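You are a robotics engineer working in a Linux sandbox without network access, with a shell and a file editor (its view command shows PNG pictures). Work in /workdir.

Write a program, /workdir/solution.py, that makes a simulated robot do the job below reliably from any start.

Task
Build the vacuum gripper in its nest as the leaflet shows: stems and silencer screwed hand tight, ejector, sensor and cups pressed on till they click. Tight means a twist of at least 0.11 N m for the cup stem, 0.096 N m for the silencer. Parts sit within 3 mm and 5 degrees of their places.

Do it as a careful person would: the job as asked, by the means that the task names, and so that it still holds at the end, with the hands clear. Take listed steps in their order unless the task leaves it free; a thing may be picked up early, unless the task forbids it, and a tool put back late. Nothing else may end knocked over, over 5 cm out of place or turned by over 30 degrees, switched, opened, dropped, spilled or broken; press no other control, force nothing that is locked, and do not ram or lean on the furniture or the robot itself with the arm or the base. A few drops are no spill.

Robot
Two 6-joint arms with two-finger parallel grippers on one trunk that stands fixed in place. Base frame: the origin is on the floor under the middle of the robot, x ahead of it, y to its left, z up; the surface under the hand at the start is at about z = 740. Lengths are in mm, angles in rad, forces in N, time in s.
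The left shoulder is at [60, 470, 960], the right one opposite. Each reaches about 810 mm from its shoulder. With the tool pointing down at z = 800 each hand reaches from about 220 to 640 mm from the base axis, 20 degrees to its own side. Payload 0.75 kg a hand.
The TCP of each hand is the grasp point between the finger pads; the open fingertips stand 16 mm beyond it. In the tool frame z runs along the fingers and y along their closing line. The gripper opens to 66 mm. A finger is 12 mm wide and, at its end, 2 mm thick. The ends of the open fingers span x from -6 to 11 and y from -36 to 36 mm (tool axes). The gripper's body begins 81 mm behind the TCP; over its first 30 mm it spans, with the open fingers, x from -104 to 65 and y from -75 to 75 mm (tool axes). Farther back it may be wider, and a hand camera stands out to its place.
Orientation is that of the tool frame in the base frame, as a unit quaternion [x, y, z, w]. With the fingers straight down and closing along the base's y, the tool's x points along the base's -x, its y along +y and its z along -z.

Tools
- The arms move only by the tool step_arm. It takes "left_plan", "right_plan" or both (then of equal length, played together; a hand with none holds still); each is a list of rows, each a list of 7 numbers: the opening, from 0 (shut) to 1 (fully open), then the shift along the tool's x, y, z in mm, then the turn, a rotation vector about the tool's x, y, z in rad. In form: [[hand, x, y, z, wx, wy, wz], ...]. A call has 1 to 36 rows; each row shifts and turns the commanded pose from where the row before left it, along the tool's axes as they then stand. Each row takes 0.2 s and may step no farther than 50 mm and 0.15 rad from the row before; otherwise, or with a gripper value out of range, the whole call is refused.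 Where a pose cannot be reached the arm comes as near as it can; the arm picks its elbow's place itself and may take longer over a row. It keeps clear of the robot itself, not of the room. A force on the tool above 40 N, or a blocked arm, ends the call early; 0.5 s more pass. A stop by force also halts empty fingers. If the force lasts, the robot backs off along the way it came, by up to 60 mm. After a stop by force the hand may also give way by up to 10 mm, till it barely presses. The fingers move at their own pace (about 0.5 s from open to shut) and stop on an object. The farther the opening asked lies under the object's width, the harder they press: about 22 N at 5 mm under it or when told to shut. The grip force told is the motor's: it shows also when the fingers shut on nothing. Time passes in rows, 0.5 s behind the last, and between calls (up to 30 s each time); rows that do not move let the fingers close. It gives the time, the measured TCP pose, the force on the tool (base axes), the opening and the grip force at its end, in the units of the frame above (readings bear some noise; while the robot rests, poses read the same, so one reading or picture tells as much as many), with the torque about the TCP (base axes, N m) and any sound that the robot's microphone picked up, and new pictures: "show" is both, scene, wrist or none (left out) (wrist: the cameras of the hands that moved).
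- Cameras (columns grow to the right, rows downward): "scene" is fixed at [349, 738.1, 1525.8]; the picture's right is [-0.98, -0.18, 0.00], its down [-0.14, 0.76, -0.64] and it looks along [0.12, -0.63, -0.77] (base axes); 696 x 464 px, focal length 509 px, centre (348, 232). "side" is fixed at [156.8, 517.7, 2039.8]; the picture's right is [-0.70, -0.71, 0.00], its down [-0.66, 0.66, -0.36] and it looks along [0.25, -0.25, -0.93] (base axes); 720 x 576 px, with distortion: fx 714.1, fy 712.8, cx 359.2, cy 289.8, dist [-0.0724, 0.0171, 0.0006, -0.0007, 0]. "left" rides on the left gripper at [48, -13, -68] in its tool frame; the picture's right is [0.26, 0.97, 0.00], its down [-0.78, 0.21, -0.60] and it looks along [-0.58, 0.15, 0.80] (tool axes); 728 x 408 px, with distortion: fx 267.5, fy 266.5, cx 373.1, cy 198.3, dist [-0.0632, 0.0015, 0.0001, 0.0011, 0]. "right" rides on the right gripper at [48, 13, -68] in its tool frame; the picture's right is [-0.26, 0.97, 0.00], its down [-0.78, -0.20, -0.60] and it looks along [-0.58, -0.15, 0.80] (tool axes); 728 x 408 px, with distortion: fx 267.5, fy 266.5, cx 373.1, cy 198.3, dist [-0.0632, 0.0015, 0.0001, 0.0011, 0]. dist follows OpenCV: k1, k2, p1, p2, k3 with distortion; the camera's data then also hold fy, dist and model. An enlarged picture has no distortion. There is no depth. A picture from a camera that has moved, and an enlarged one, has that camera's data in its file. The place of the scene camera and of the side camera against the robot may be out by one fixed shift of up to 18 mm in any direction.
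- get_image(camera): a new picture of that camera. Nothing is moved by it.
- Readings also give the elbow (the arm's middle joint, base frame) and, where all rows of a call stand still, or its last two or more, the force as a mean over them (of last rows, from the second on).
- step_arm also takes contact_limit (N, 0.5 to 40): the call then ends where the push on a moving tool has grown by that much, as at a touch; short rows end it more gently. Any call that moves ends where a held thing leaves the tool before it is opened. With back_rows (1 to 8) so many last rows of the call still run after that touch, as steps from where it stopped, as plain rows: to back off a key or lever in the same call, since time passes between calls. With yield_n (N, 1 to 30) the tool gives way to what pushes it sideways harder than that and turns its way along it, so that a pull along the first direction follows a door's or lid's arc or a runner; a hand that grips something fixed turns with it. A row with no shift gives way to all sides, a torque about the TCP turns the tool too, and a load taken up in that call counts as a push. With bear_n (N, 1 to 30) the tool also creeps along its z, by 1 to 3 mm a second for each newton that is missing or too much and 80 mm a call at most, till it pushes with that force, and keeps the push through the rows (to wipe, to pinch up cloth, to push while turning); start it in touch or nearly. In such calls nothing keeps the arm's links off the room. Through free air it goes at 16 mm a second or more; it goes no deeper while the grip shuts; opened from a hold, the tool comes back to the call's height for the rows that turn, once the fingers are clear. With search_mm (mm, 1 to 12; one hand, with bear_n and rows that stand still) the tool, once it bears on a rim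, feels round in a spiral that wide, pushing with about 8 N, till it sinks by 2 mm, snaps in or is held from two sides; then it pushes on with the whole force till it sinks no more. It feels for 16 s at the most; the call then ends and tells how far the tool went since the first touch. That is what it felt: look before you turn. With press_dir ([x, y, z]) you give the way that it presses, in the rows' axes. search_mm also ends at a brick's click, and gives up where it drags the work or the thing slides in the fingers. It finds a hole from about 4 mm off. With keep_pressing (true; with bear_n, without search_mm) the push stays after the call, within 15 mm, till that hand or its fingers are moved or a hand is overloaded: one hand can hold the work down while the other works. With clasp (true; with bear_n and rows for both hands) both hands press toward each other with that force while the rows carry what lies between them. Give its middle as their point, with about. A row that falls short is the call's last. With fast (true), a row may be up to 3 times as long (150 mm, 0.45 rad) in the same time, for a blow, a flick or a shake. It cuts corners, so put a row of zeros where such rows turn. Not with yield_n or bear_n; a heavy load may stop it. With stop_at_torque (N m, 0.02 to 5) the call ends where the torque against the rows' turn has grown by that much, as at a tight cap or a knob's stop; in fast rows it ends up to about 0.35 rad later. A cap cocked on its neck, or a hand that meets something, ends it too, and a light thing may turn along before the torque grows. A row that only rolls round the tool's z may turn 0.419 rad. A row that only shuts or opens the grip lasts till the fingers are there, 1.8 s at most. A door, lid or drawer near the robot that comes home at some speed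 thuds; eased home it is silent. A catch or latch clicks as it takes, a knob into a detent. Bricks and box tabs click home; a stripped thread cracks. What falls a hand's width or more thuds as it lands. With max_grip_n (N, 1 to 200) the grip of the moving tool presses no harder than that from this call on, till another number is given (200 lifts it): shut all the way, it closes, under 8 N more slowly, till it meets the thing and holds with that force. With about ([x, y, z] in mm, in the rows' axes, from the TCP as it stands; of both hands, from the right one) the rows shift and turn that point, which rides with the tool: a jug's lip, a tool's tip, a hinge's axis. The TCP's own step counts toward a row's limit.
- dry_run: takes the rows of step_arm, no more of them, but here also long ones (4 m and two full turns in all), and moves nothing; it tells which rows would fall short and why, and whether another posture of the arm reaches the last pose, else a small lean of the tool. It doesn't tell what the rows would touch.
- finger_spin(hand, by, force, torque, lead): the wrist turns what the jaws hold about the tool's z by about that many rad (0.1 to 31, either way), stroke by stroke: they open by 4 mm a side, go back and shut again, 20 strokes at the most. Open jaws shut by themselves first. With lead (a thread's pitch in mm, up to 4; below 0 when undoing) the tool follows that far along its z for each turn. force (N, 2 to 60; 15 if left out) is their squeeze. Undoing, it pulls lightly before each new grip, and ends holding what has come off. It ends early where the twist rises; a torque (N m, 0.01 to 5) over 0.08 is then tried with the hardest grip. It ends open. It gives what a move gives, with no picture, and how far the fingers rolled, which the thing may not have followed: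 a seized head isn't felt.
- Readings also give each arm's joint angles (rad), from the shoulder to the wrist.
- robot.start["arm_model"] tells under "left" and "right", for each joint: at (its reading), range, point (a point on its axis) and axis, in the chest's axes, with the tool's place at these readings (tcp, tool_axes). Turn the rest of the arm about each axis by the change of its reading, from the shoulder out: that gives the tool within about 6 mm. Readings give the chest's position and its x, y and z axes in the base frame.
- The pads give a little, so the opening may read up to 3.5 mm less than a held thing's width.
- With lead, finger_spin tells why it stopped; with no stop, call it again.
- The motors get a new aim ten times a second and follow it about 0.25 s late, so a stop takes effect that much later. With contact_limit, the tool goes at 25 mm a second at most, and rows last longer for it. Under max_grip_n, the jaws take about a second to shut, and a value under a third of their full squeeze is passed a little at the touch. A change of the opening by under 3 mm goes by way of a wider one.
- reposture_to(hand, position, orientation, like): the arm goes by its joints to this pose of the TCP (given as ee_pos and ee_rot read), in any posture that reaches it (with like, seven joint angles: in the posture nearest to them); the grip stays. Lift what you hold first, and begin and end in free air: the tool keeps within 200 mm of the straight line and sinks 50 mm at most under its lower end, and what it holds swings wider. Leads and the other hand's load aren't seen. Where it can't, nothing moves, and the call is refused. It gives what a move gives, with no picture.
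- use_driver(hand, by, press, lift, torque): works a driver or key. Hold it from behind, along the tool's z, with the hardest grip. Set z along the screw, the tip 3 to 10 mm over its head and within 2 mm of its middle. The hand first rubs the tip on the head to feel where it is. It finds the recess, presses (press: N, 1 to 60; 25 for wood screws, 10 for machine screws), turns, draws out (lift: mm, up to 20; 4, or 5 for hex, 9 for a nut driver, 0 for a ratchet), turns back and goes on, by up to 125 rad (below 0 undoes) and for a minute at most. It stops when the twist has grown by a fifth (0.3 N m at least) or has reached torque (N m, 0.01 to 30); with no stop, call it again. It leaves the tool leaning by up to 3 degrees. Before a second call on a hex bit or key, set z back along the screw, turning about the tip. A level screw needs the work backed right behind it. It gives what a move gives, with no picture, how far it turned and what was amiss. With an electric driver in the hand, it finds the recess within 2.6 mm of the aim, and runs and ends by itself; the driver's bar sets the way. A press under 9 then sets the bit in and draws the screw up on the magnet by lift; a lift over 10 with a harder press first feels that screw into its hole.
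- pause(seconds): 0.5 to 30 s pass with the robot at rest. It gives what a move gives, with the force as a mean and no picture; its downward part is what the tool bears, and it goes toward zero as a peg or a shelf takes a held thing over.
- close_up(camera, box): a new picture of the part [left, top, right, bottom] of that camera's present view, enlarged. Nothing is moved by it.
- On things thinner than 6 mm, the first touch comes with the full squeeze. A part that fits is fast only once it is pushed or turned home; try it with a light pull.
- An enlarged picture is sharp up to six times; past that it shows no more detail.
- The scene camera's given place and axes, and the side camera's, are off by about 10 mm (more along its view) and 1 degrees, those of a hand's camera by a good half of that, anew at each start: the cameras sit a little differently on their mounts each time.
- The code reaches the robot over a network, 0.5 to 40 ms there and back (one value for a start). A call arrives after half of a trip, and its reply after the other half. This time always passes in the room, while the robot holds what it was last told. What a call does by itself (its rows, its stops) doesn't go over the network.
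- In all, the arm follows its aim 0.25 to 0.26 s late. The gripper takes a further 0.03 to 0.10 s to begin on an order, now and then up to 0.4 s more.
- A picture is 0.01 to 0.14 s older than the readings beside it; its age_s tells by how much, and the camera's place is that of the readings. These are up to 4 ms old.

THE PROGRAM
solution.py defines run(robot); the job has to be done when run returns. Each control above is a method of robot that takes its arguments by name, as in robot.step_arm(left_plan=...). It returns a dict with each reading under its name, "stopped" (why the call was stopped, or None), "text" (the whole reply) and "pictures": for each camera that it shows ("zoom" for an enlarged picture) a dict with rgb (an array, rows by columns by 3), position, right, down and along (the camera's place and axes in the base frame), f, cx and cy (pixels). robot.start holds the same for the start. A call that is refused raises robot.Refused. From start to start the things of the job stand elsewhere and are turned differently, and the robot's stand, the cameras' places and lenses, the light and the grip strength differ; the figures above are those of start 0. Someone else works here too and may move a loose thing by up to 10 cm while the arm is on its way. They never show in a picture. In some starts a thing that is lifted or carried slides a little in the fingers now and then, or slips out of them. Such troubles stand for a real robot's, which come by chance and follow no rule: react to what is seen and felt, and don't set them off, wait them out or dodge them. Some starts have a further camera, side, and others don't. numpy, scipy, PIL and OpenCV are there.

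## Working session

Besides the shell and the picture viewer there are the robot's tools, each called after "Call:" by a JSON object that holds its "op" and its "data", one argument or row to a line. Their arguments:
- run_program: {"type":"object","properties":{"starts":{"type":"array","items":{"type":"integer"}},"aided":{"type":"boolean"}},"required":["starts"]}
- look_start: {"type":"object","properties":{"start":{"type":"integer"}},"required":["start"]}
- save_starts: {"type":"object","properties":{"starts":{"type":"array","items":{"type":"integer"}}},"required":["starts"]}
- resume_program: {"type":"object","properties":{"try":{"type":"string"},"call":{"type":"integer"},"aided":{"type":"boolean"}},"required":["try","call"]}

Start 0 reads:
time: 0.0
left_ee_pos: [322.0, 266.5, 1109.4]
left_ee_rot: [0.001, 1.0, 0.004, -0.006]
left_ft_force: [-0.6, -0.3, -0.6]
left_torque: [0.02, 0.01, 0.01]
left_gripper_width: 65.9
left_finger_force: 0.1
left_joint angles: [0.66, -0.072, 0.0, 1.491, 0.002, 1.738, 0.656]
left_elbow: [89.9, 447.0, 1263.1]
right_ee_pos: [288.8, 6.2, 1032.6]
right_ee_rot: [-0.001, 1.0, -0.007, -0.004]
right_ft_force: [0.1, 1.3, 0.4]
right_torque: [0.0, 0.02, -0.02]
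right_gripper_width: 65.9
right_finger_force: 0.0
right_joint angles: [1.122, 0.735, 0.0, 0.532, 0.002, 1.892, 1.119]
right_elbow: [166.0, -249.1, 1142.9]
chest position: [0.0, -0.1, 960.0]
chest axes: [[1.0, -0.0004, 0.0], [0.0004, 1.0, 0.0], [0.0, 0.0, 1.0]]
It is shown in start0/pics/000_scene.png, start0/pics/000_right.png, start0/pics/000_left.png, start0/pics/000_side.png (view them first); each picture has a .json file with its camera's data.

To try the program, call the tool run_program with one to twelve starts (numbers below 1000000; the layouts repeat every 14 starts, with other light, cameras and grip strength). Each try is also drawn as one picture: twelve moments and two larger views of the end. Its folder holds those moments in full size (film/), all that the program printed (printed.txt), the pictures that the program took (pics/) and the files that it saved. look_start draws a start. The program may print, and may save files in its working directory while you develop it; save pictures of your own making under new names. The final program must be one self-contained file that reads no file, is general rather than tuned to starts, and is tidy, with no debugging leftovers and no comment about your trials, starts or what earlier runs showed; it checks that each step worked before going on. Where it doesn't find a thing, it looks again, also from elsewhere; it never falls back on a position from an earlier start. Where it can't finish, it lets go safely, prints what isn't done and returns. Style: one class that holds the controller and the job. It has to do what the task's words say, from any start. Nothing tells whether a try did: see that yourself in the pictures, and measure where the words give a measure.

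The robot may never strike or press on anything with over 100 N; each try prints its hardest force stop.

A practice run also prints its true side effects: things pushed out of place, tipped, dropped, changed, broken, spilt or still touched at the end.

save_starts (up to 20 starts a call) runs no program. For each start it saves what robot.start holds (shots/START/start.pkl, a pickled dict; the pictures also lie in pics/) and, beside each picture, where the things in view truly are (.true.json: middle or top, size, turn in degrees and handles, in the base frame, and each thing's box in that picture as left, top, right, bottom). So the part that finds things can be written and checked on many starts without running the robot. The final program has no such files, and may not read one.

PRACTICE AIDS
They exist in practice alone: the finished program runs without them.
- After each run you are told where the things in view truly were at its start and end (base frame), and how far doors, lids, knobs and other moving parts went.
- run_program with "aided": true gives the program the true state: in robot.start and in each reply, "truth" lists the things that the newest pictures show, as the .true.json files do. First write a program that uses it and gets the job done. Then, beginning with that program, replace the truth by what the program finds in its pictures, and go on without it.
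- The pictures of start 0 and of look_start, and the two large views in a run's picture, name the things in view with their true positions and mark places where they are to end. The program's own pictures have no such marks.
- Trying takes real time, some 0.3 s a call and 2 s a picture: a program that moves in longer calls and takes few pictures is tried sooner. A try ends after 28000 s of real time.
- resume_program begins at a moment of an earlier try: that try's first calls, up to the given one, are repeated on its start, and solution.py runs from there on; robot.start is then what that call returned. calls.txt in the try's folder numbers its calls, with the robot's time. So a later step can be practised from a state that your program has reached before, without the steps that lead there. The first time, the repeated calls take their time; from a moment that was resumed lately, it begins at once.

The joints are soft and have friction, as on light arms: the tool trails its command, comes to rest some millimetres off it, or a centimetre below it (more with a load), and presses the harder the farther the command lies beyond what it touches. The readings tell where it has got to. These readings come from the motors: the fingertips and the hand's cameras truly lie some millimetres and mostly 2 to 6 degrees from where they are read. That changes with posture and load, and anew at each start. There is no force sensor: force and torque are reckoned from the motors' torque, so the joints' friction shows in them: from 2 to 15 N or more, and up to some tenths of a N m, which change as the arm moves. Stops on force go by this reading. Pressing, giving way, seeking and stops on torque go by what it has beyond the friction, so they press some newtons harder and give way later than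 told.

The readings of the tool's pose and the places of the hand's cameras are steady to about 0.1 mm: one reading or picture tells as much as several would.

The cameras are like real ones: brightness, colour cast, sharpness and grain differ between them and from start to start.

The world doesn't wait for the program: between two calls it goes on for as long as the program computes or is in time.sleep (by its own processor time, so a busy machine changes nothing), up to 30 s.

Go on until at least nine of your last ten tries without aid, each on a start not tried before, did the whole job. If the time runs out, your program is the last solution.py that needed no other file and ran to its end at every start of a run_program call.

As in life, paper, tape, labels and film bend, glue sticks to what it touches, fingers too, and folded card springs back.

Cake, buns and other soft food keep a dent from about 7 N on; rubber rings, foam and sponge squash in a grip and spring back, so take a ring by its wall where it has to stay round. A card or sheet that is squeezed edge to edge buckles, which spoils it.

```bash
cd /workdir; ls -laR . | head -50; for f in start0/pics/*.json; do echo $f; cat $f; echo; done; nproc; free -g; python3 -V; pip list 2>/dev/null
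```

```text
.:
total 16
drwxr-xr-x  4 agent agent 4096 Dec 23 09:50 .
drwxr-xr-x 22 root  root  4096 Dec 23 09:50 ..
drwxr-xr-x  2 agent agent 4096 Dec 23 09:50 pics
drwxr-xr-x  3 agent agent 4096 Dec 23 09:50 start0

./pics:
total 8
drwxr-xr-x 2 agent agent 4096 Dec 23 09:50 .
drwxr-xr-x 4 agent agent 4096 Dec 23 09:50 ..

./start0:
total 12
drwxr-xr-x 3 agent agent 4096 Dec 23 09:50 .
drwxr-xr-x 4 agent agent 4096 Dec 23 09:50 ..
drwxr-xr-x 2 agent agent 4096 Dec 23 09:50 pics

./start0/pics:
total 1796
drwxr-xr-x 2 agent agent   4096 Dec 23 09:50 .
drwxr-xr-x 3 agent agent   4096 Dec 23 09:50 ..
-rw-r--r-- 1 agent agent    273 Jan  1  1970 000_left.json
-rw-r--r-- 1 agent agent 402977 Jan  1  1970 000_left.png
-rw-r--r-- 1 agent agent    273 Jan  1  1970 000_right.json
-rw-r--r-- 1 agent agent 366609 Jan  1  1970 000_right.png
-rw-r--r-- 1 agent agent    197 Jan  1  1970 000_scene.json
-rw-r--r-- 1 agent agent 423572 Jan  1  1970 000_scene.png
-rw-r--r-- 1 agent agent    275 Jan  1  1970 000_side.json
-rw-r--r-- 1 agent agent 612179 Jan  1  1970 000_side.png
start0/pics/000_left.json
{"position": [275.8, 253.2, 1178.8], "right": [-0.2529, 0.9674, 0.0104], "down": [0.7838, 0.1986, 0.5884], "along": [0.5671, 0.157, -0.8085], "f": 267.5, "cx": 373.1, "cy": 198.3, "fy": 266.5, "dist": [-0.0632, 0.0015, 0.0001, 0.0011, 0], "model": "radial", "age_s": 0.097}
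start0/pics/000_right.json
{"position": [242.1, 19.5, 1101.6], "right": [0.2541, 0.967, -0.016], "down": [0.7812, -0.1955, 0.5929], "along": [0.5701, -0.1632, -0.8052], "f": 267.5, "cx": 373.1, "cy": 198.3, "fy": 266.5, "dist": [-0.0632, 0.0015, 0.0001, 0.0011, 0], "model": "radial", "age_s": 0.095}
start0/pics/000_scene.json
{"position": [349.0, 738.1, 1525.8], "right": [-0.9832, -0.1827, 0.0], "down": [-0.1408, 0.7575, -0.6374], "along": [0.1165, -0.6267, -0.7705], "f": 509.0, "cx": 348.0, "cy": 232.0, "age_s": 0.102}
start0/pics/000_side.json
{"position": [156.8, 517.7, 2039.8], "right": [-0.7031, -0.7111, 0.0], "down": [-0.6646, 0.657, -0.3559], "along": [0.2531, -0.2502, -0.9345], "f": 714.1, "cx": 359.2, "cy": 289.8, "fy": 712.8, "dist": [-0.0724, 0.0171, 0.0006, -0.0007, 0], "model": "radial", "age_s": 0.085}
2
               total        used        free      shared  buff/cache   available
Mem:               3           0           3           0           0           3
Swap:              0           0           0
Python 3.13.15
```

View /workdir/start0/pics/000_scene.png

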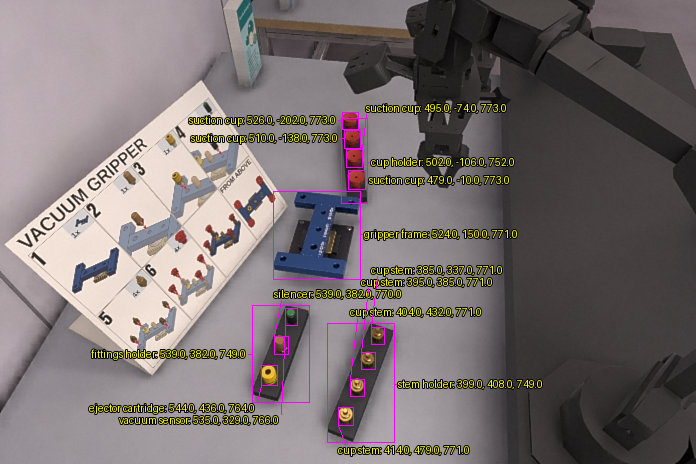

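View /workdir/start0/pics/000_right.png

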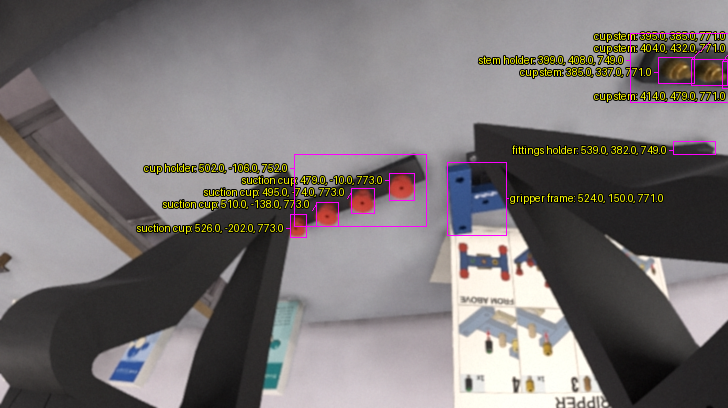

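View /workdir/start0/pics/000_left.png

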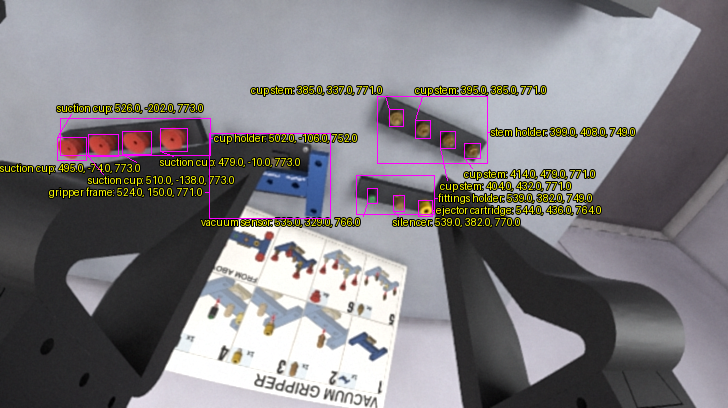

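View /workdir/start0/pics/000_side.png

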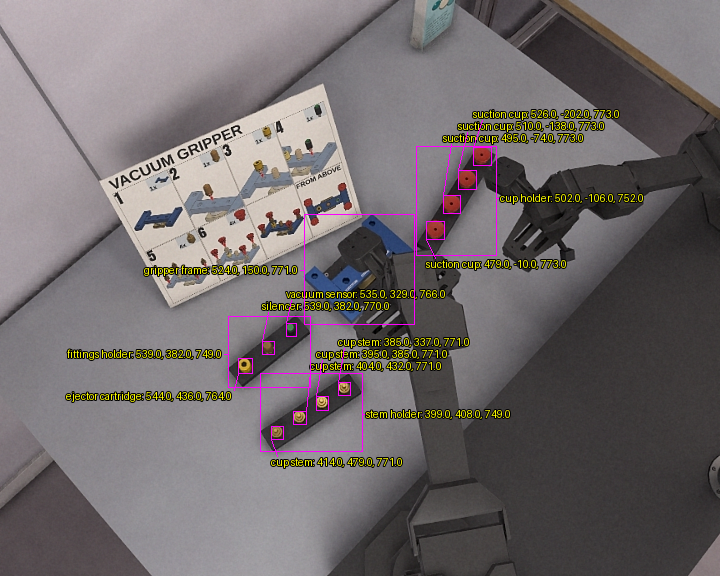

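Call:
{"op": "save_starts", "data": {
  "starts": [0,1,2,3,4,5,6,7,8,9,10,11,12,13]
}}

```text
shots/0: start.pkl, pics/000_scene.true.json, pics/000_right.true.json, pics/000_left.true.json, pics/000_side.true.json
shots/1: start.pkl, pics/000_scene.true.json, pics/000_right.true.json, pics/000_left.true.json, pics/000_side.true.json
shots/2: start.pkl, pics/000_scene.true.json, pics/000_right.true.json, pics/000_left.true.json, pics/000_side.true.json
shots/3: start.pkl, pics/000_scene.true.json, pics/000_right.true.json, pics/000_left.true.json, pics/000_side.true.json
shots/4: start.pkl, pics/000_scene.true.json, pics/000_right.true.json, pics/000_left.true.json, pics/000_side.true.json
shots/5: start.pkl, pics/000_scene.true.json, pics/000_right.true.json, pics/000_left.true.json, pics/000_side.true.json
shots/6: start.pkl, pics/000_scene.true.json, pics/000_right.true.json, pics/000_left.true.json, pics/000_side.true.json
shots/7: start.pkl, pics/000_scene.true.json, pics/000_right.true.json, pics/000_left.true.json, pics/000_side.true.json
shots/8: start.pkl, pics/000_scene.true.json, pics/000_right.true.json, pics/000_left.true.json, pics/000_side.true.json
shots/9: start.pkl, pics/000_scene.true.json, pics/000_right.true.json, pics/000_left.true.json, pics/000_side.true.json
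shots/10: start.pkl, pics/000_scene.true.json, pics/000_right.true.json, pics/000_left.true.json, pics/000_side.true.json
shots/11: start.pkl, pics/000_scene.true.json, pics/000_right.true.json, pics/000_left.true.json, pics/000_side.true.json
shots/12: start.pkl, pics/000_scene.true.json, pics/000_right.true.json, pics/000_left.true.json, pics/000_side.true.json
shots/13: start.pkl, pics/000_scene.true.json, pics/000_right.true.json, pics/000_left.true.json, pics/000_side.true.json
```

```bash
cd /workdir; python3 -c "
import numpy, scipy, cv2, PIL; print(numpy.__version__, scipy.__version__, cv2.__version__, PIL.__version__)
try:
    import matplotlib; print(matplotlib.__version__)
except Exception as e: print(e)
"
```

```text
2.3.5 1.16.1 4.12.0 12.3.0
No module named 'matplotlib'
```

```bash
cd /workdir; ls shots/0 shots/0/pics; cat shots/0/pics/000_scene.true.json; echo; python3 -c "
import pickle, numpy as np
s=pickle.load(open('shots/0/start.pkl','rb'))
for k,v in s.items():
    if k=='pictures':
        for c,p in v.items(): print(c,{a:(b.shape if hasattr(b,'shape') and b.ndim==3 else b) for a,b in p.items()})
    else: print(k,repr(v))
"
```

```text
shots/0:
pics
start.pkl

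shots/0/pics:
000_left.json
000_left.png
000_left.true.json
000_right.json
000_right.png
000_right.true.json
000_scene.json
000_scene.png
000_scene.true.json
000_side.json
000_side.png
000_side.true.json
{"time_s": 0.0, "things": [{"name": "silencer", "centre": [539.0, 382.0, 770.0], "size": [21.0, 18.0, 37.0], "yaw": -95.0, "tilt": 0, "foot_top_z": [751.0, 788.0], "box": [274, 336, 288, 354]}, {"name": "ejector cartridge", "centre": [544.0, 436.0, 764.0], "size": [22.0, 22.0, 37.0], "yaw": -95.0, "tilt": 0, "foot_top_z": [745.0, 782.0], "box": [261, 365, 277, 385]}, {"name": "vacuum sensor", "centre": [535.0, 329.0, 766.0], "size": [18.0, 18.0, 37.0], "yaw": -95.0, "tilt": 0, "foot_top_z": [747.0, 784.0], "box": [285, 308, 297, 325]}, {"name": "cup stem", "centre": [414.0, 479.0, 771.0], "size": [22.0, 22.0, 41.0], "yaw": -101.0, "tilt": 0, "foot_top_z": [750.0, 791.0], "box": [338, 407, 353, 425]}, {"name": "cup stem", "centre": [404.0, 432.0, 771.0], "size": [22.0, 22.0, 41.0], "yaw": -101.0, "tilt": 0, "foot_top_z": [750.0, 791.0], "box": [350, 379, 364, 396]}, {"name": "cup stem", "centre": [395.0, 385.0, 771.0], "size": [22.0, 22.0, 41.0], "yaw": -101.0, "tilt": 0, "foot_top_z": [750.0, 791.0], "box": [361, 352, 375, 369]}, {"name": "cup stem", "centre": [385.0, 337.0, 771.0], "size": [22.0, 22.0, 41.0], "yaw": -101.0, "tilt": 0, "foot_top_z": [750.0, 791.0], "box": [371, 327, 384, 344]}, {"name": "suction cup", "centre": [479.0, -10.0, 773.0], "size": [36.0, 36.0, 30.0], "yaw": -76.0, "tilt": 0, "foot_top_z": [758.0, 787.0], "box": [348, 170, 365, 189]}, {"name": "suction cup", "centre": [495.0, -74.0, 773.0], "size": [36.0, 36.0, 30.0], "yaw": -76.0, "tilt": 0, "foot_top_z": [758.0, 787.0], "box": [346, 149, 362, 167]}, {"name": "suction cup", "centre": [510.0, -138.0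, 773.0], "size": [36.0, 36.0, 30.0], "yaw": -76.0, "tilt": 0, "foot_top_z": [758.0, 787.0], "box": [344, 130, 360, 148]}, {"name": "suction cup", "centre": [526.0, -202.0, 773.0], "size": [36.0, 36.0, 30.0], "yaw": -76.0, "tilt": 0, "foot_top_z": [758.0, 787.0], "box": [342, 112, 358, 129]}, {"name": "cup holder", "centre": [502.0, -106.0, 752.0], "size": [264.0, 42.0, 24.0], "yaw": -76.0, "tilt": 0, "foot_top_z": [740.0, 764.0], "box": [341, 118, 367, 203]}, {"name": "gripper frame", "centre": [524.0, 150.0, 771.0], "size": [186.0, 128.0, 46.0], "yaw": -90.0, "tilt": 0, "foot_top_z": [748.0, 794.0], "box": [273, 191, 360, 279]}, {"name": "stem holder", "centre": [399.0, 408.0, 749.0], "size": [192.0, 42.0, 18.0], "yaw": -101.0, "tilt": 0, "foot_top_z": [740.0, 758.0], "box": [327, 323, 394, 442]}, {"name": "fittings holder", "centre": [539.0, 382.0, 749.0], "size": [162.0, 42.0, 18.0], "yaw": -95.0, "tilt": 0, "foot_top_z": [740.0, 758.0], "box": [252, 305, 309, 402]}]}
stopped None
text 'time: 0.0\nleft_ee_pos: [322.0, 266.5, 1109.4]\nleft_ee_rot: [0.001, 1.0, 0.004, -0.006]\nleft_ft_force: [-0.6, -0.3, -0.6]\nleft_torque: [0.02, 0.01, 0.01]\nleft_gripper_width: 65.9\nleft_finger_force: 0.1\nleft_joint angles: [0.66, -0.072, 0.0, 1.491, 0.002, 1.738, 0.656]\nleft_elbow: [89.9, 447.0, 1263.1]\nright_ee_pos: [288.8, 6.2, 1032.6]\nright_ee_rot: [-0.001, 1.0, -0.007, -0.004]\nright_ft_force: [0.1, 1.3, 0.4]\nright_torque: [0.0, 0.02, -0.02]\nright_gripper_width: 65.9\nright_finger_force: 0.0\nright_joint angles: [1.122, 0.735, 0.0, 0.532, 0.002, 1.892, 1.119]\nright_elbow: [166.0, -249.1, 1142.9]\nchest position: [0.0, -0.1, 960.0]\nchest axes: [[1.0, -0.0004, 0.0], [0.0004, 1.0, 0.0], [0.0, 0.0, 1.0]]'
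time 0.0
left_ee_pos [322.0, 266.5, 1109.4]
left_ee_rot [0.001, 1.0, 0.004, -0.006]
left_ft_force [-0.6, -0.3, -0.6]
left_torque [0.02, 0.01, 0.01]
left_gripper_width 65.9
left_finger_force 0.1
left_joint angles [0.66, -0.072, 0.0, 1.491, 0.002, 1.738, 0.656]
left_elbow [89.9, 447.0, 1263.1]
right_ee_pos [288.8, 6.2, 1032.6]
right_ee_rot [-0.001, 1.0, -0.007, -0.004]
right_ft_force [0.1, 1.3, 0.4]
right_torque [0.0, 0.02, -0.02]
right_gripper_width 65.9
right_finger_force 0.0
right_joint angles [1.122, 0.735, 0.0, 0.532, 0.002, 1.892, 1.119]
right_elbow [166.0, -249.1, 1142.9]
chest position [0.0, -0.1, 960.0]
chest axes [[1.0, -0.0004, 0.0], [0.0004, 1.0, 0.0], [0.0, 0.0, 1.0]]
scene {'position': array([ 349. ,  738.1, 1525.8]), 'right': array([-0.9832, -0.1827,  0.    ]), 'down': array([-0.1408,  0.7575, -0.6374]), 'along': array([ 0.1165, -0.6267, -0.7705]), 'f': 509.0, 'cx': 348.0, 'cy': 232.0, 'age_s': 0.102, 'rgb': (464, 696, 3)}
right {'position': array([ 242.1,   19.5, 1101.6]), 'right': array([ 0.2541,  0.967 , -0.016 ]), 'down': array([ 0.7812, -0.1955,  0.5929]), 'along': array([ 0.5701, -0.1632, -0.8052]), 'f': 267.5, 'cx': 373.1, 'cy': 198.3, 'fy': 266.5, 'dist': array([-0.0632,  0.0015,  0.0001,  0.0011,  0.    ]), 'model': 'radial', 'age_s': 0.095, 'rgb': (408, 728, 3)}
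left {'position': array([ 275.8,  253.2, 1178.8]), 'right': array([-0.2529,  0.9674,  0.0104]), 'down': array([0.7838, 0.1986, 0.5884]), 'along': array([ 0.5671,  0.157 , -0.8085]), 'f': 267.5, 'cx': 373.1, 'cy': 198.3, 'fy': 266.5, 'dist': array([-0.0632,  0.0015,  0.0001,  0.0011,  0.    ]), 'model': 'radial', 'age_s': 0.097, 'rgb': (408, 728, 3)}
side {'position': array([ 156.8,  517.7, 2039.8]), 'right': array([-0.7031, -0.7111,  0.    ]), 'down': array([-0.6646,  0.657 , -0.3559]), 'along': array([ 0.2531, -0.2502, -0.9345]), 'f': 714.1, 'cx': 359.2, 'cy': 289.8, 'fy': 712.8, 'dist': array([-0.0724,  0.0171,  0.0006, -0.0007,  0.    ]), 'model': 'radial', 'age_s': 0.085, 'rgb': (576, 720, 3)}
arm_model {'left': {'at': [0.65904, -0.07173, 0.0, 1.48981, 0.00227, 1.73782, 0.65694], 'range': [[-3.05433, 3.05433], [-1.81514, 1.22173], [0.0, 0.0], [0.03491, 3.10669], [-3.05433, 3.05433], [-1.8326, 2.19911], [-3.05433, 3.05433]], 'point': [[60.0, 470.0, -48.0], [60.0, 470.0, 0.0], [60.0, 470.0, 0.0], [90.0, 446.8, 303.5], [246.2, 325.7, 333.9], [324.4, 265.2, 349.1], [323.0, 265.9, 244.4]], 'axis': [[0.0, 0.0, -1.0], [0.6124, 0.7906, 0.0], [0.0, 0.0, 0.0], [0.6124, 0.7906, 0.0], [-0.7814, 0.6053, -0.152], [0.6126, 0.7904, -0.0022], [0.0128, -0.0071, 0.9999]], 'slides': [False, False, False, False, False, False, False], 'tcp': [321.9, 266.6, 149.4], 'tool_axes': [[-0.9999, 0.0017, 0.012], [0.0018, 1.0, 0.007], [-0.012, 0.0071, -0.9999]]}, 'right': {'at': [1.1226, 0.73478, 0.0, 0.53145, 0.00157, 1.89229, 1.11945], 'range': [[-3.05433, 3.05433], [-1.81514, 1.22173], [0.0, 0.0], [0.03491, 3.10669], [-3.05433, 3.05433], [-1.8326, 2.19911], [-3.05433, 3.05433]], 'point': [[60.0, -470.0, -48.1], [60.0, -470.0, 0.0], [60.0, -470.0, 0.0], [166.3, -248.9, 182.7], [249.0, -77.0, 242.6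], [290.4, 9.0, 272.6], [289.5, 7.5, 167.9]], 'axis': [[0.0, 0.0, 1.0], [-0.9012, 0.4334, 0.0], [0.0, 0.0, 0.0], [-0.9012, 0.4334, 0.0], [0.4135, 0.8597, 0.2998], [-0.9014, 0.433, 0.0014], [-0.0087, -0.0147, -0.9999]], 'slides': [False, False, False, False, False, False, False], 'tcp': [288.7, 6.1, 72.9], 'tool_axes': [[-1.0, -0.0026, 0.0079], [-0.0028, 0.9999, -0.0147], [-0.0079, -0.0147, -0.9999]]}}
```

```bash
cd /workdir; mkdir -p view; python3 -c "
import cv2, numpy as np
ims=[cv2.imread(f'shots/{i}/pics/000_scene.png') for i in range(14)]
for k in range(0,14,6):
    L=ims[k:k+6]
    while len(L)<6: L.append(np.zeros_like(ims[0]))
    cv2.imwrite(f'view/scenes{k}.png',np.vstack([np.hstack(L[0:2]),np.hstack(L[2:4]),np.hstack(L[4:6])]))
"
```

```text
(no output)
```

View /workdir/view/scenes0.png

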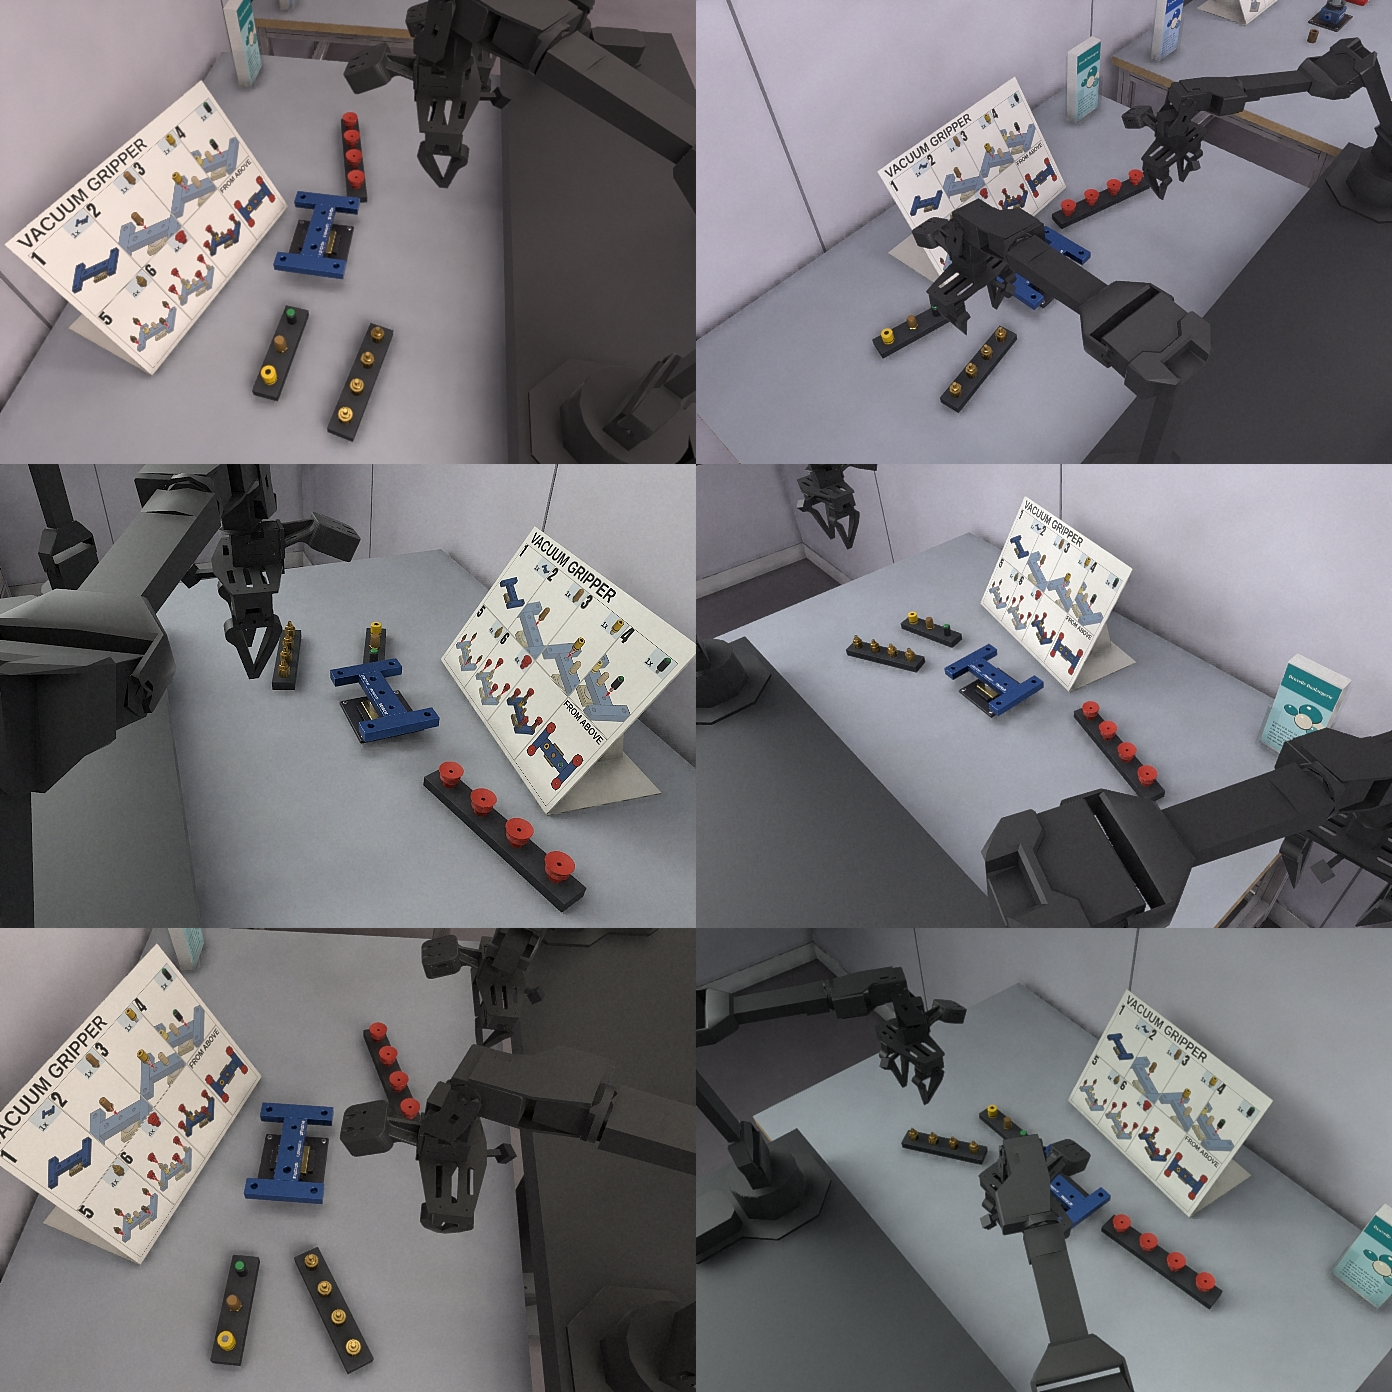

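View /workdir/view/scenes6.png

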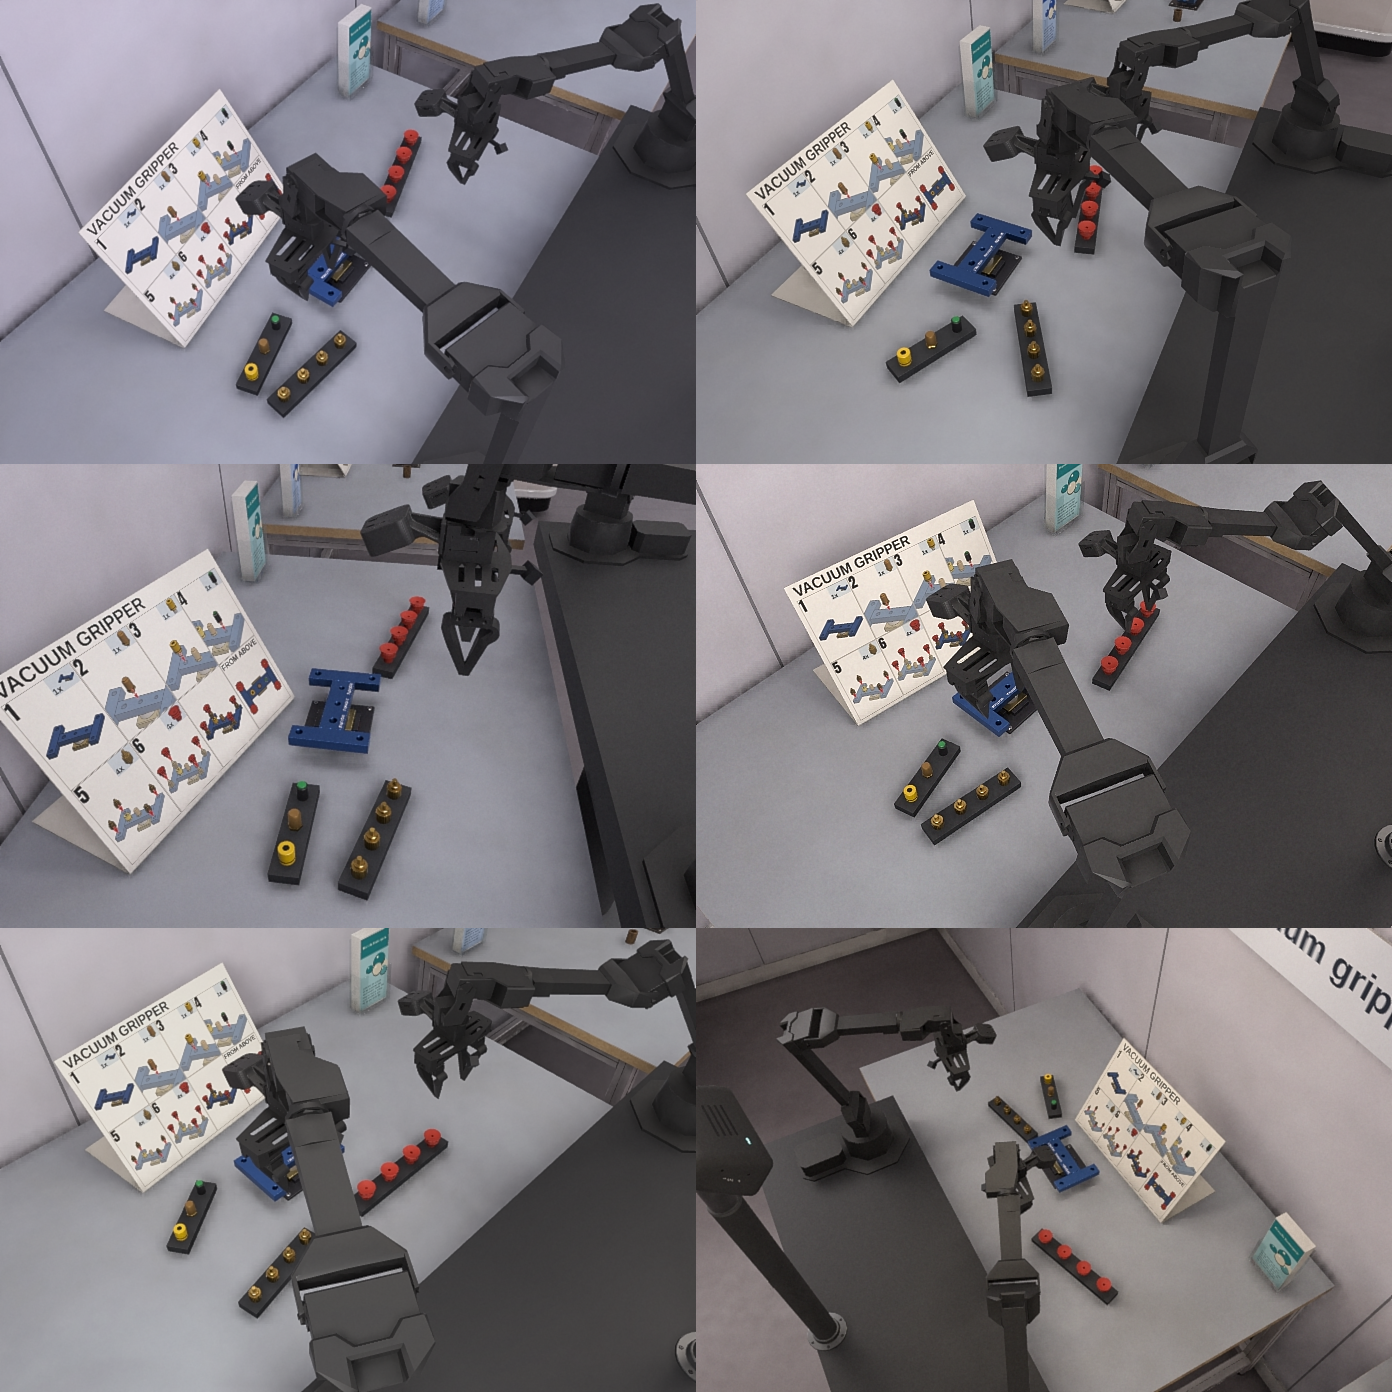

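```bash
cd /workdir; python3 -c "
import json,pickle
for i in range(14):
    T={}
    s=pickle.load(open(f'shots/{i}/start.pkl','rb'))
    print('---',i,s['left_ee_pos'],s['right_ee_pos'],s['chest position'],s['chest axes'][0],s['pictures']['scene']['position'],s['pictures']['scene']['f'])
    for c in ['scene','left','right','side']:
      for t in json.load(open(f'shots/{i}/pics/000_{c}.true.json'))['things']:
        T[(t['name'],tuple(t['centre']))]=t
    for t in T.values():
        if t['name'] not in('suction cup','cup stem'): print('  ',t['name'],t['centre'],t['size'],t['yaw'],t['foot_top_z'])
"
```

```text
--- 0 [322.0, 266.5, 1109.4] [288.8, 6.2, 1032.6] [0.0, -0.1, 960.0] [1.0, -0.0004, 0.0] [ 349.   738.1 1525.8] 509.0
   silencer [539.0, 382.0, 770.0] [21.0, 18.0, 37.0] -95.0 [751.0, 788.0]
   ejector cartridge [544.0, 436.0, 764.0] [22.0, 22.0, 37.0] -95.0 [745.0, 782.0]
   vacuum sensor [535.0, 329.0, 766.0] [18.0, 18.0, 37.0] -95.0 [747.0, 784.0]
   cup holder [502.0, -106.0, 752.0] [264.0, 42.0, 24.0] -76.0 [740.0, 764.0]
   gripper frame [524.0, 150.0, 771.0] [186.0, 128.0, 46.0] -90.0 [748.0, 794.0]
   stem holder [399.0, 408.0, 749.0] [192.0, 42.0, 18.0] -101.0 [740.0, 758.0]
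   fittings holder [539.0, 382.0, 749.0] [162.0, 42.0, 18.0] -95.0 [740.0, 758.0]
--- 1 [401.8, 432.6, 1009.7] [349.6, -41.1, 981.4] [-0.1, -0.0, 960.0] [1.0, 0.0, 0.0] [ -68.6  828.6 1799.1] 637.4
   silencer [630.0, 419.0, 770.0] [21.0, 18.0, 37.0] -104.0 [751.0, 788.0]
   ejector cartridge [643.0, 472.0, 764.0] [22.0, 22.0, 37.0] -104.0 [745.0, 782.0]
   vacuum sensor [617.0, 367.0, 766.0] [18.0, 18.0, 37.0] -104.0 [747.0, 784.0]
   stem holder [465.0, 397.0, 749.0] [192.0, 42.0, 18.0] -82.0 [740.0, 758.0]
   cup holder [566.0, -128.0, 752.0] [264.0, 42.0, 24.0] -107.0 [740.0, 764.0]
   gripper frame [524.0, 150.0, 771.0] [186.0, 128.0, 46.0] -90.0 [748.0, 794.0]
   fittings holder [630.0, 419.0, 749.0] [162.0, 42.0, 18.0] -104.0 [740.0, 758.0]
   leaflet [753.0, 99.0, 873.0] [420.0, 193.0, 265.0] -87.0 [740.0, 1005.0]
--- 2 [333.8, 251.9, 1098.3] [282.9, -52.9, 1051.0] [0.1, 0.0, 960.2] [1.0, -0.0004, 0.0] [ 203.2 -590.2 1392.7] 588.1
   silencer [584.0, 340.0, 770.0] [21.0, 18.0, 37.0] -113.0 [751.0, 788.0]
   ejector cartridge [605.0, 390.0, 764.0] [22.0, 22.0, 37.0] -113.0 [745.0, 782.0]
   vacuum sensor [563.0, 291.0, 766.0] [18.0, 18.0, 37.0] -113.0 [747.0, 784.0]
   stem holder [411.0, 372.0, 749.0] [192.0, 42.0, 18.0] -109.0 [740.0, 758.0]
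   gripper frame [524.0, 150.0, 771.0] [186.0, 128.0, 46.0] -90.0 [748.0, 794.0]
   cup holder [582.0, -147.0, 752.0] [264.0, 42.0, 24.0] -74.0 [740.0, 764.0]
   fittings holder [584.0, 340.0, 749.0] [162.0, 42.0, 18.0] -113.0 [740.0, 758.0]
--- 3 [374.1, 404.2, 1084.1] [395.5, -606.2, 1028.6] [0.0, -0.0, 959.8] [1.0, -0.0004, 0.0] [ -39.1 -609.3 1611.3] 576.4
   silencer [550.0, 431.0, 770.0] [21.0, 18.0, 37.0] -74.0 [751.0, 788.0]
   ejector cartridge [535.0, 483.0, 764.0] [22.0, 22.0, 37.0] -74.0 [745.0, 782.0]
   vacuum sensor [565.0, 379.0, 766.0] [18.0, 18.0, 37.0] -74.0 [747.0, 784.0]
   stem holder [413.0, 425.0, 749.0] [192.0, 42.0, 18.0] -64.0 [740.0, 758.0]
   fittings holder [550.0, 431.0, 749.0] [162.0, 42.0, 18.0] -74.0 [740.0, 758.0]
   gripper frame [524.0, 150.0, 771.0] [186.0, 128.0, 46.0] -90.0 [748.0, 794.0]
--- 4 [351.2, 346.3, 1020.0] [286.9, 17.8, 981.3] [0.1, -0.0, 960.1] [1.0, -0.0004, 0.0] [ 438.1  651.5 1597.1] 548.1
   silencer [624.0, 415.0, 770.0] [21.0, 18.0, 37.0] -90.0 [751.0, 788.0]
   ejector cartridge [624.0, 469.0, 764.0] [22.0, 22.0, 37.0] -90.0 [745.0, 782.0]
   vacuum sensor [624.0, 361.0, 766.0] [18.0, 18.0, 37.0] -90.0 [747.0, 784.0]
   cup holder [407.0, -54.0, 752.0] [264.0, 42.0, 24.0] -70.0 [740.0, 764.0]
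   stem holder [480.0, 401.0, 749.0] [192.0, 42.0, 18.0] -59.0 [740.0, 758.0]
   gripper frame [574.0, 150.0, 771.0] [186.0, 128.0, 46.0] -90.0 [748.0, 794.0]
   fittings holder [624.0, 415.0, 749.0] [162.0, 42.0, 18.0] -90.0 [740.0, 758.0]
--- 5 [338.4, 329.7, 1062.2] [286.5, -31.8, 1050.6] [0.0, -0.0, 960.1] [1.0, 0.0, 0.0] [ -22.5 -417.9 1847.9] 637.4
   silencer [563.0, 366.0, 770.0] [21.0, 18.0, 37.0] -88.0 [751.0, 788.0]
   ejector cartridge [561.0, 420.0, 764.0] [22.0, 22.0, 37.0] -88.0 [745.0, 782.0]
   vacuum sensor [565.0, 312.0, 766.0] [18.0, 18.0, 37.0] -88.0 [747.0, 784.0]
   stem holder [421.0, 420.0, 749.0] [192.0, 42.0, 18.0] -56.0 [740.0, 758.0]
   gripper frame [524.0, 150.0, 771.0] [186.0, 128.0, 46.0] -90.0 [748.0, 794.0]
   fittings holder [563.0, 366.0, 749.0] [162.0, 42.0, 18.0] -88.0 [740.0, 758.0]
   cup holder [576.0, -98.0, 752.0] [264.0, 42.0, 24.0] -83.0 [740.0, 764.0]
--- 6 [405.0, 358.0, 1053.0] [349.0, -44.9, 982.0] [-0.0, 0.0, 959.9] [1.0, 0.0, 0.0] [  53.5  799.2 1813.2] 637.4
   silencer [518.0, 382.0, 770.0] [21.0, 18.0, 37.0] -76.0 [751.0, 788.0]
   ejector cartridge [505.0, 434.0, 764.0] [22.0, 22.0, 37.0] -76.0 [745.0, 782.0]
   vacuum sensor [532.0, 329.0, 766.0] [18.0, 18.0, 37.0] -76.0 [747.0, 784.0]
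   stem holder [420.0, 364.0, 749.0] [192.0, 42.0, 18.0] -98.0 [740.0, 758.0]
   fittings holder [518.0, 382.0, 749.0] [162.0, 42.0, 18.0] -76.0 [740.0, 758.0]
   gripper frame [524.0, 150.0, 771.0] [186.0, 128.0, 46.0] -90.0 [748.0, 794.0]
   cup holder [556.0, -166.0, 752.0] [264.0, 42.0, 24.0] -75.0 [740.0, 764.0]
   leaflet [777.0, 263.0, 873.0] [420.0, 193.0, 265.0] -82.0 [740.0, 1005.0]
--- 7 [353.8, 222.1, 1039.9] [348.5, -52.3, 982.0] [0.1, 0.1, 959.9] [1.0, 0.0, 0.0] [  87.9  896.7 1658.8] 637.4
   silencer [556.0, 320.0, 770.0] [21.0, 18.0, 37.0] -115.0 [751.0, 788.0]
   ejector cartridge [579.0, 369.0, 764.0] [22.0, 22.0, 37.0] -115.0 [745.0, 782.0]
   vacuum sensor [534.0, 271.0, 766.0] [18.0, 18.0, 37.0] -115.0 [747.0, 784.0]
   cup holder [444.0, -152.0, 752.0] [264.0, 42.0, 24.0] -73.0 [740.0, 764.0]
   stem holder [398.0, 243.0, 749.0] [192.0, 42.0, 18.0] -56.0 [740.0, 758.0]
   gripper frame [574.0, 100.0, 771.0] [186.0, 128.0, 46.0] -90.0 [748.0, 794.0]
   fittings holder [556.0, 320.0, 749.0] [162.0, 42.0, 18.0] -115.0 [740.0, 758.0]
--- 8 [398.3, 355.1, 1069.9] [349.8, -37.0, 981.8] [0.1, -0.1, 959.9] [1.0, -0.0004, 0.0] [ 425.3  839.3 1408.6] 563.1
   silencer [596.0, 383.0, 770.0] [21.0, 18.0, 37.0] -89.0 [751.0, 788.0]
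   ejector cartridge [594.0, 437.0, 764.0] [22.0, 22.0, 37.0] -89.0 [745.0, 782.0]
   vacuum sensor [597.0, 329.0, 766.0] [18.0, 18.0, 37.0] -89.0 [747.0, 784.0]
   cup holder [484.0, -134.0, 752.0] [264.0, 42.0, 24.0] -103.0 [740.0, 764.0]
   stem holder [479.0, 373.0, 749.0] [192.0, 42.0, 18.0] -103.0 [740.0, 758.0]
   gripper frame [574.0, 150.0, 771.0] [186.0, 128.0, 46.0] -90.0 [748.0, 794.0]
   fittings holder [596.0, 383.0, 749.0] [162.0, 42.0, 18.0] -89.0 [740.0, 758.0]
--- 9 [343.8, 337.6, 1096.0] [352.1, -6.0, 980.9] [0.1, 0.0, 960.2] [1.0, -0.0004, 0.0] [ -67.6  723.4 1798.6] 637.4
   silencer [512.0, 382.0, 770.0] [21.0, 18.0, 37.0] -76.0 [751.0, 788.0]
   ejector cartridge [498.0, 434.0, 764.0] [22.0, 22.0, 37.0] -76.0 [745.0, 782.0]
   vacuum sensor [525.0, 330.0, 766.0] [18.0, 18.0, 37.0] -76.0 [747.0, 784.0]
   cup holder [433.0, -139.0, 752.0] [264.0, 42.0, 24.0] -79.0 [740.0, 764.0]
   gripper frame [524.0, 150.0, 771.0] [186.0, 128.0, 46.0] -90.0 [748.0, 794.0]
   stem holder [407.0, 370.0, 749.0] [192.0, 42.0, 18.0] -100.0 [740.0, 758.0]
   fittings holder [512.0, 382.0, 749.0] [162.0, 42.0, 18.0] -76.0 [740.0, 758.0]
--- 10 [311.1, 327.2, 1106.1] [349.8, -43.2, 1007.2] [0.0, 0.0, 960.0] [1.0, -0.0004, 0.0] [-130.1  684.  1750.5] 637.4
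   silencer [613.0, 367.0, 770.0] [21.0, 18.0, 37.0] -55.0 [751.0, 788.0]
   ejector cartridge [582.0, 411.0, 764.0] [22.0, 22.0, 37.0] -55.0 [745.0, 782.0]
   vacuum sensor [644.0, 322.0, 766.0] [18.0, 18.0, 37.0] -55.0 [747.0, 784.0]
   cup holder [409.0, -2.0, 752.0] [264.0, 42.0, 24.0] -89.0 [740.0, 764.0]
   stem holder [398.0, 323.0, 749.0] [192.0, 42.0, 18.0] -78.0 [740.0, 758.0]
   gripper frame [574.0, 150.0, 771.0] [186.0, 128.0, 46.0] -90.0 [748.0, 794.0]
--- 11 [300.6, 371.8, 1067.4] [286.6, 26.3, 980.7] [-0.1, 0.1, 960.0] [1.0, 0.0, 0.0] [ -12.4 -700.8 2279.5] 637.4
   silencer [617.0, 443.0, 770.0] [21.0, 18.0, 37.0] -109.0 [751.0, 788.0]
   ejector cartridge [635.0, 494.0, 764.0] [22.0, 22.0, 37.0] -109.0 [745.0, 782.0]
   vacuum sensor [600.0, 392.0, 766.0] [18.0, 18.0, 37.0] -109.0 [747.0, 784.0]
   cup holder [394.0, -89.0, 752.0] [264.0, 42.0, 24.0] -72.0 [740.0, 764.0]
   gripper frame [524.0, 200.0, 771.0] [186.0, 128.0, 46.0] -90.0 [748.0, 794.0]
   stem holder [472.0, 419.0, 749.0] [192.0, 42.0, 18.0] -78.0 [740.0, 758.0]
--- 12 [362.1, 364.4, 1067.5] [350.0, -36.7, 981.9] [-0.1, -0.1, 959.9] [1.0, -0.0004, 0.0] [ 761.5  808.7 1852. ] 637.4
   silencer [529.0, 343.0, 770.0] [21.0, 18.0, 37.0] -90.0 [751.0, 788.0]
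   ejector cartridge [530.0, 397.0, 764.0] [22.0, 22.0, 37.0] -90.0 [745.0, 782.0]
   vacuum sensor [529.0, 289.0, 766.0] [18.0, 18.0, 37.0] -90.0 [747.0, 784.0]
   cup holder [543.0, -129.0, 752.0] [264.0, 42.0, 24.0] -82.0 [740.0, 764.0]
   stem holder [359.0, 408.0, 749.0] [192.0, 42.0, 18.0] -104.0 [740.0, 758.0]
   gripper frame [524.0, 150.0, 771.0] [186.0, 128.0, 46.0] -90.0 [748.0, 794.0]
   fittings holder [529.0, 343.0, 749.0] [162.0, 42.0, 18.0] -90.0 [740.0, 758.0]
   leaflet [753.0, 83.0, 873.0] [420.0, 193.0, 265.0] -82.0 [740.0, 1005.0]
--- 13 [328.2, 358.8, 1022.2] [353.0, -11.2, 1010.6] [0.1, 0.1, 959.9] [1.0, 0.0, 0.0] [-235.1 -845.8 2040.7] 637.4
   silencer [584.0, 427.0, 770.0] [21.0, 18.0, 37.0] -97.0 [751.0, 788.0]
   ejector cartridge [591.0, 480.0, 764.0] [22.0, 22.0, 37.0] -97.0 [745.0, 782.0]
   vacuum sensor [577.0, 373.0, 766.0] [18.0, 18.0, 37.0] -97.0 [747.0, 784.0]
   stem holder [464.0, 389.0, 749.0] [192.0, 42.0, 18.0] -83.0 [740.0, 758.0]
   gripper frame [524.0, 150.0, 771.0] [186.0, 128.0, 46.0] -90.0 [748.0, 794.0]
   cup holder [540.0, -157.0, 752.0] [264.0, 42.0, 24.0] -64.0 [740.0, 764.0]
   fittings holder [584.0, 427.0, 749.0] [162.0, 42.0, 18.0] -97.0 [740.0, 758.0]
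```

```bash
cd /workdir; cat > solution.py <<'EOF'
import numpy as np, cv2
def run(robot):
    def zoom(name, cam, box):
        r = robot.close_up(camera=cam, box=box)
        p = r['pictures']['zoom']
        print(name, {k:(v.shape if k=='rgb' else v) for k,v in p.items()})
    print(robot.start.get('truth'))
    print([a for a in dir(robot) if not a.startswith('_')])
    zoom('leaf','side',[90,80,370,310])
    zoom('leaf','side',[100,130,240,260])
    zoom('leaf','side',[220,85,360,200])
    zoom('leaf','side',[240,160,370,270])
    zoom('leaf','side',[130,205,270,310])
    zoom('frame','scene',[258,185,378,285])
    zoom('fit','scene',[240,300,400,445])
    zoom('cups','scene',[300,105,410,205])
    r=robot.get_image(camera='left'); print(r['text'])
EOF
```

```text
(no output)
```

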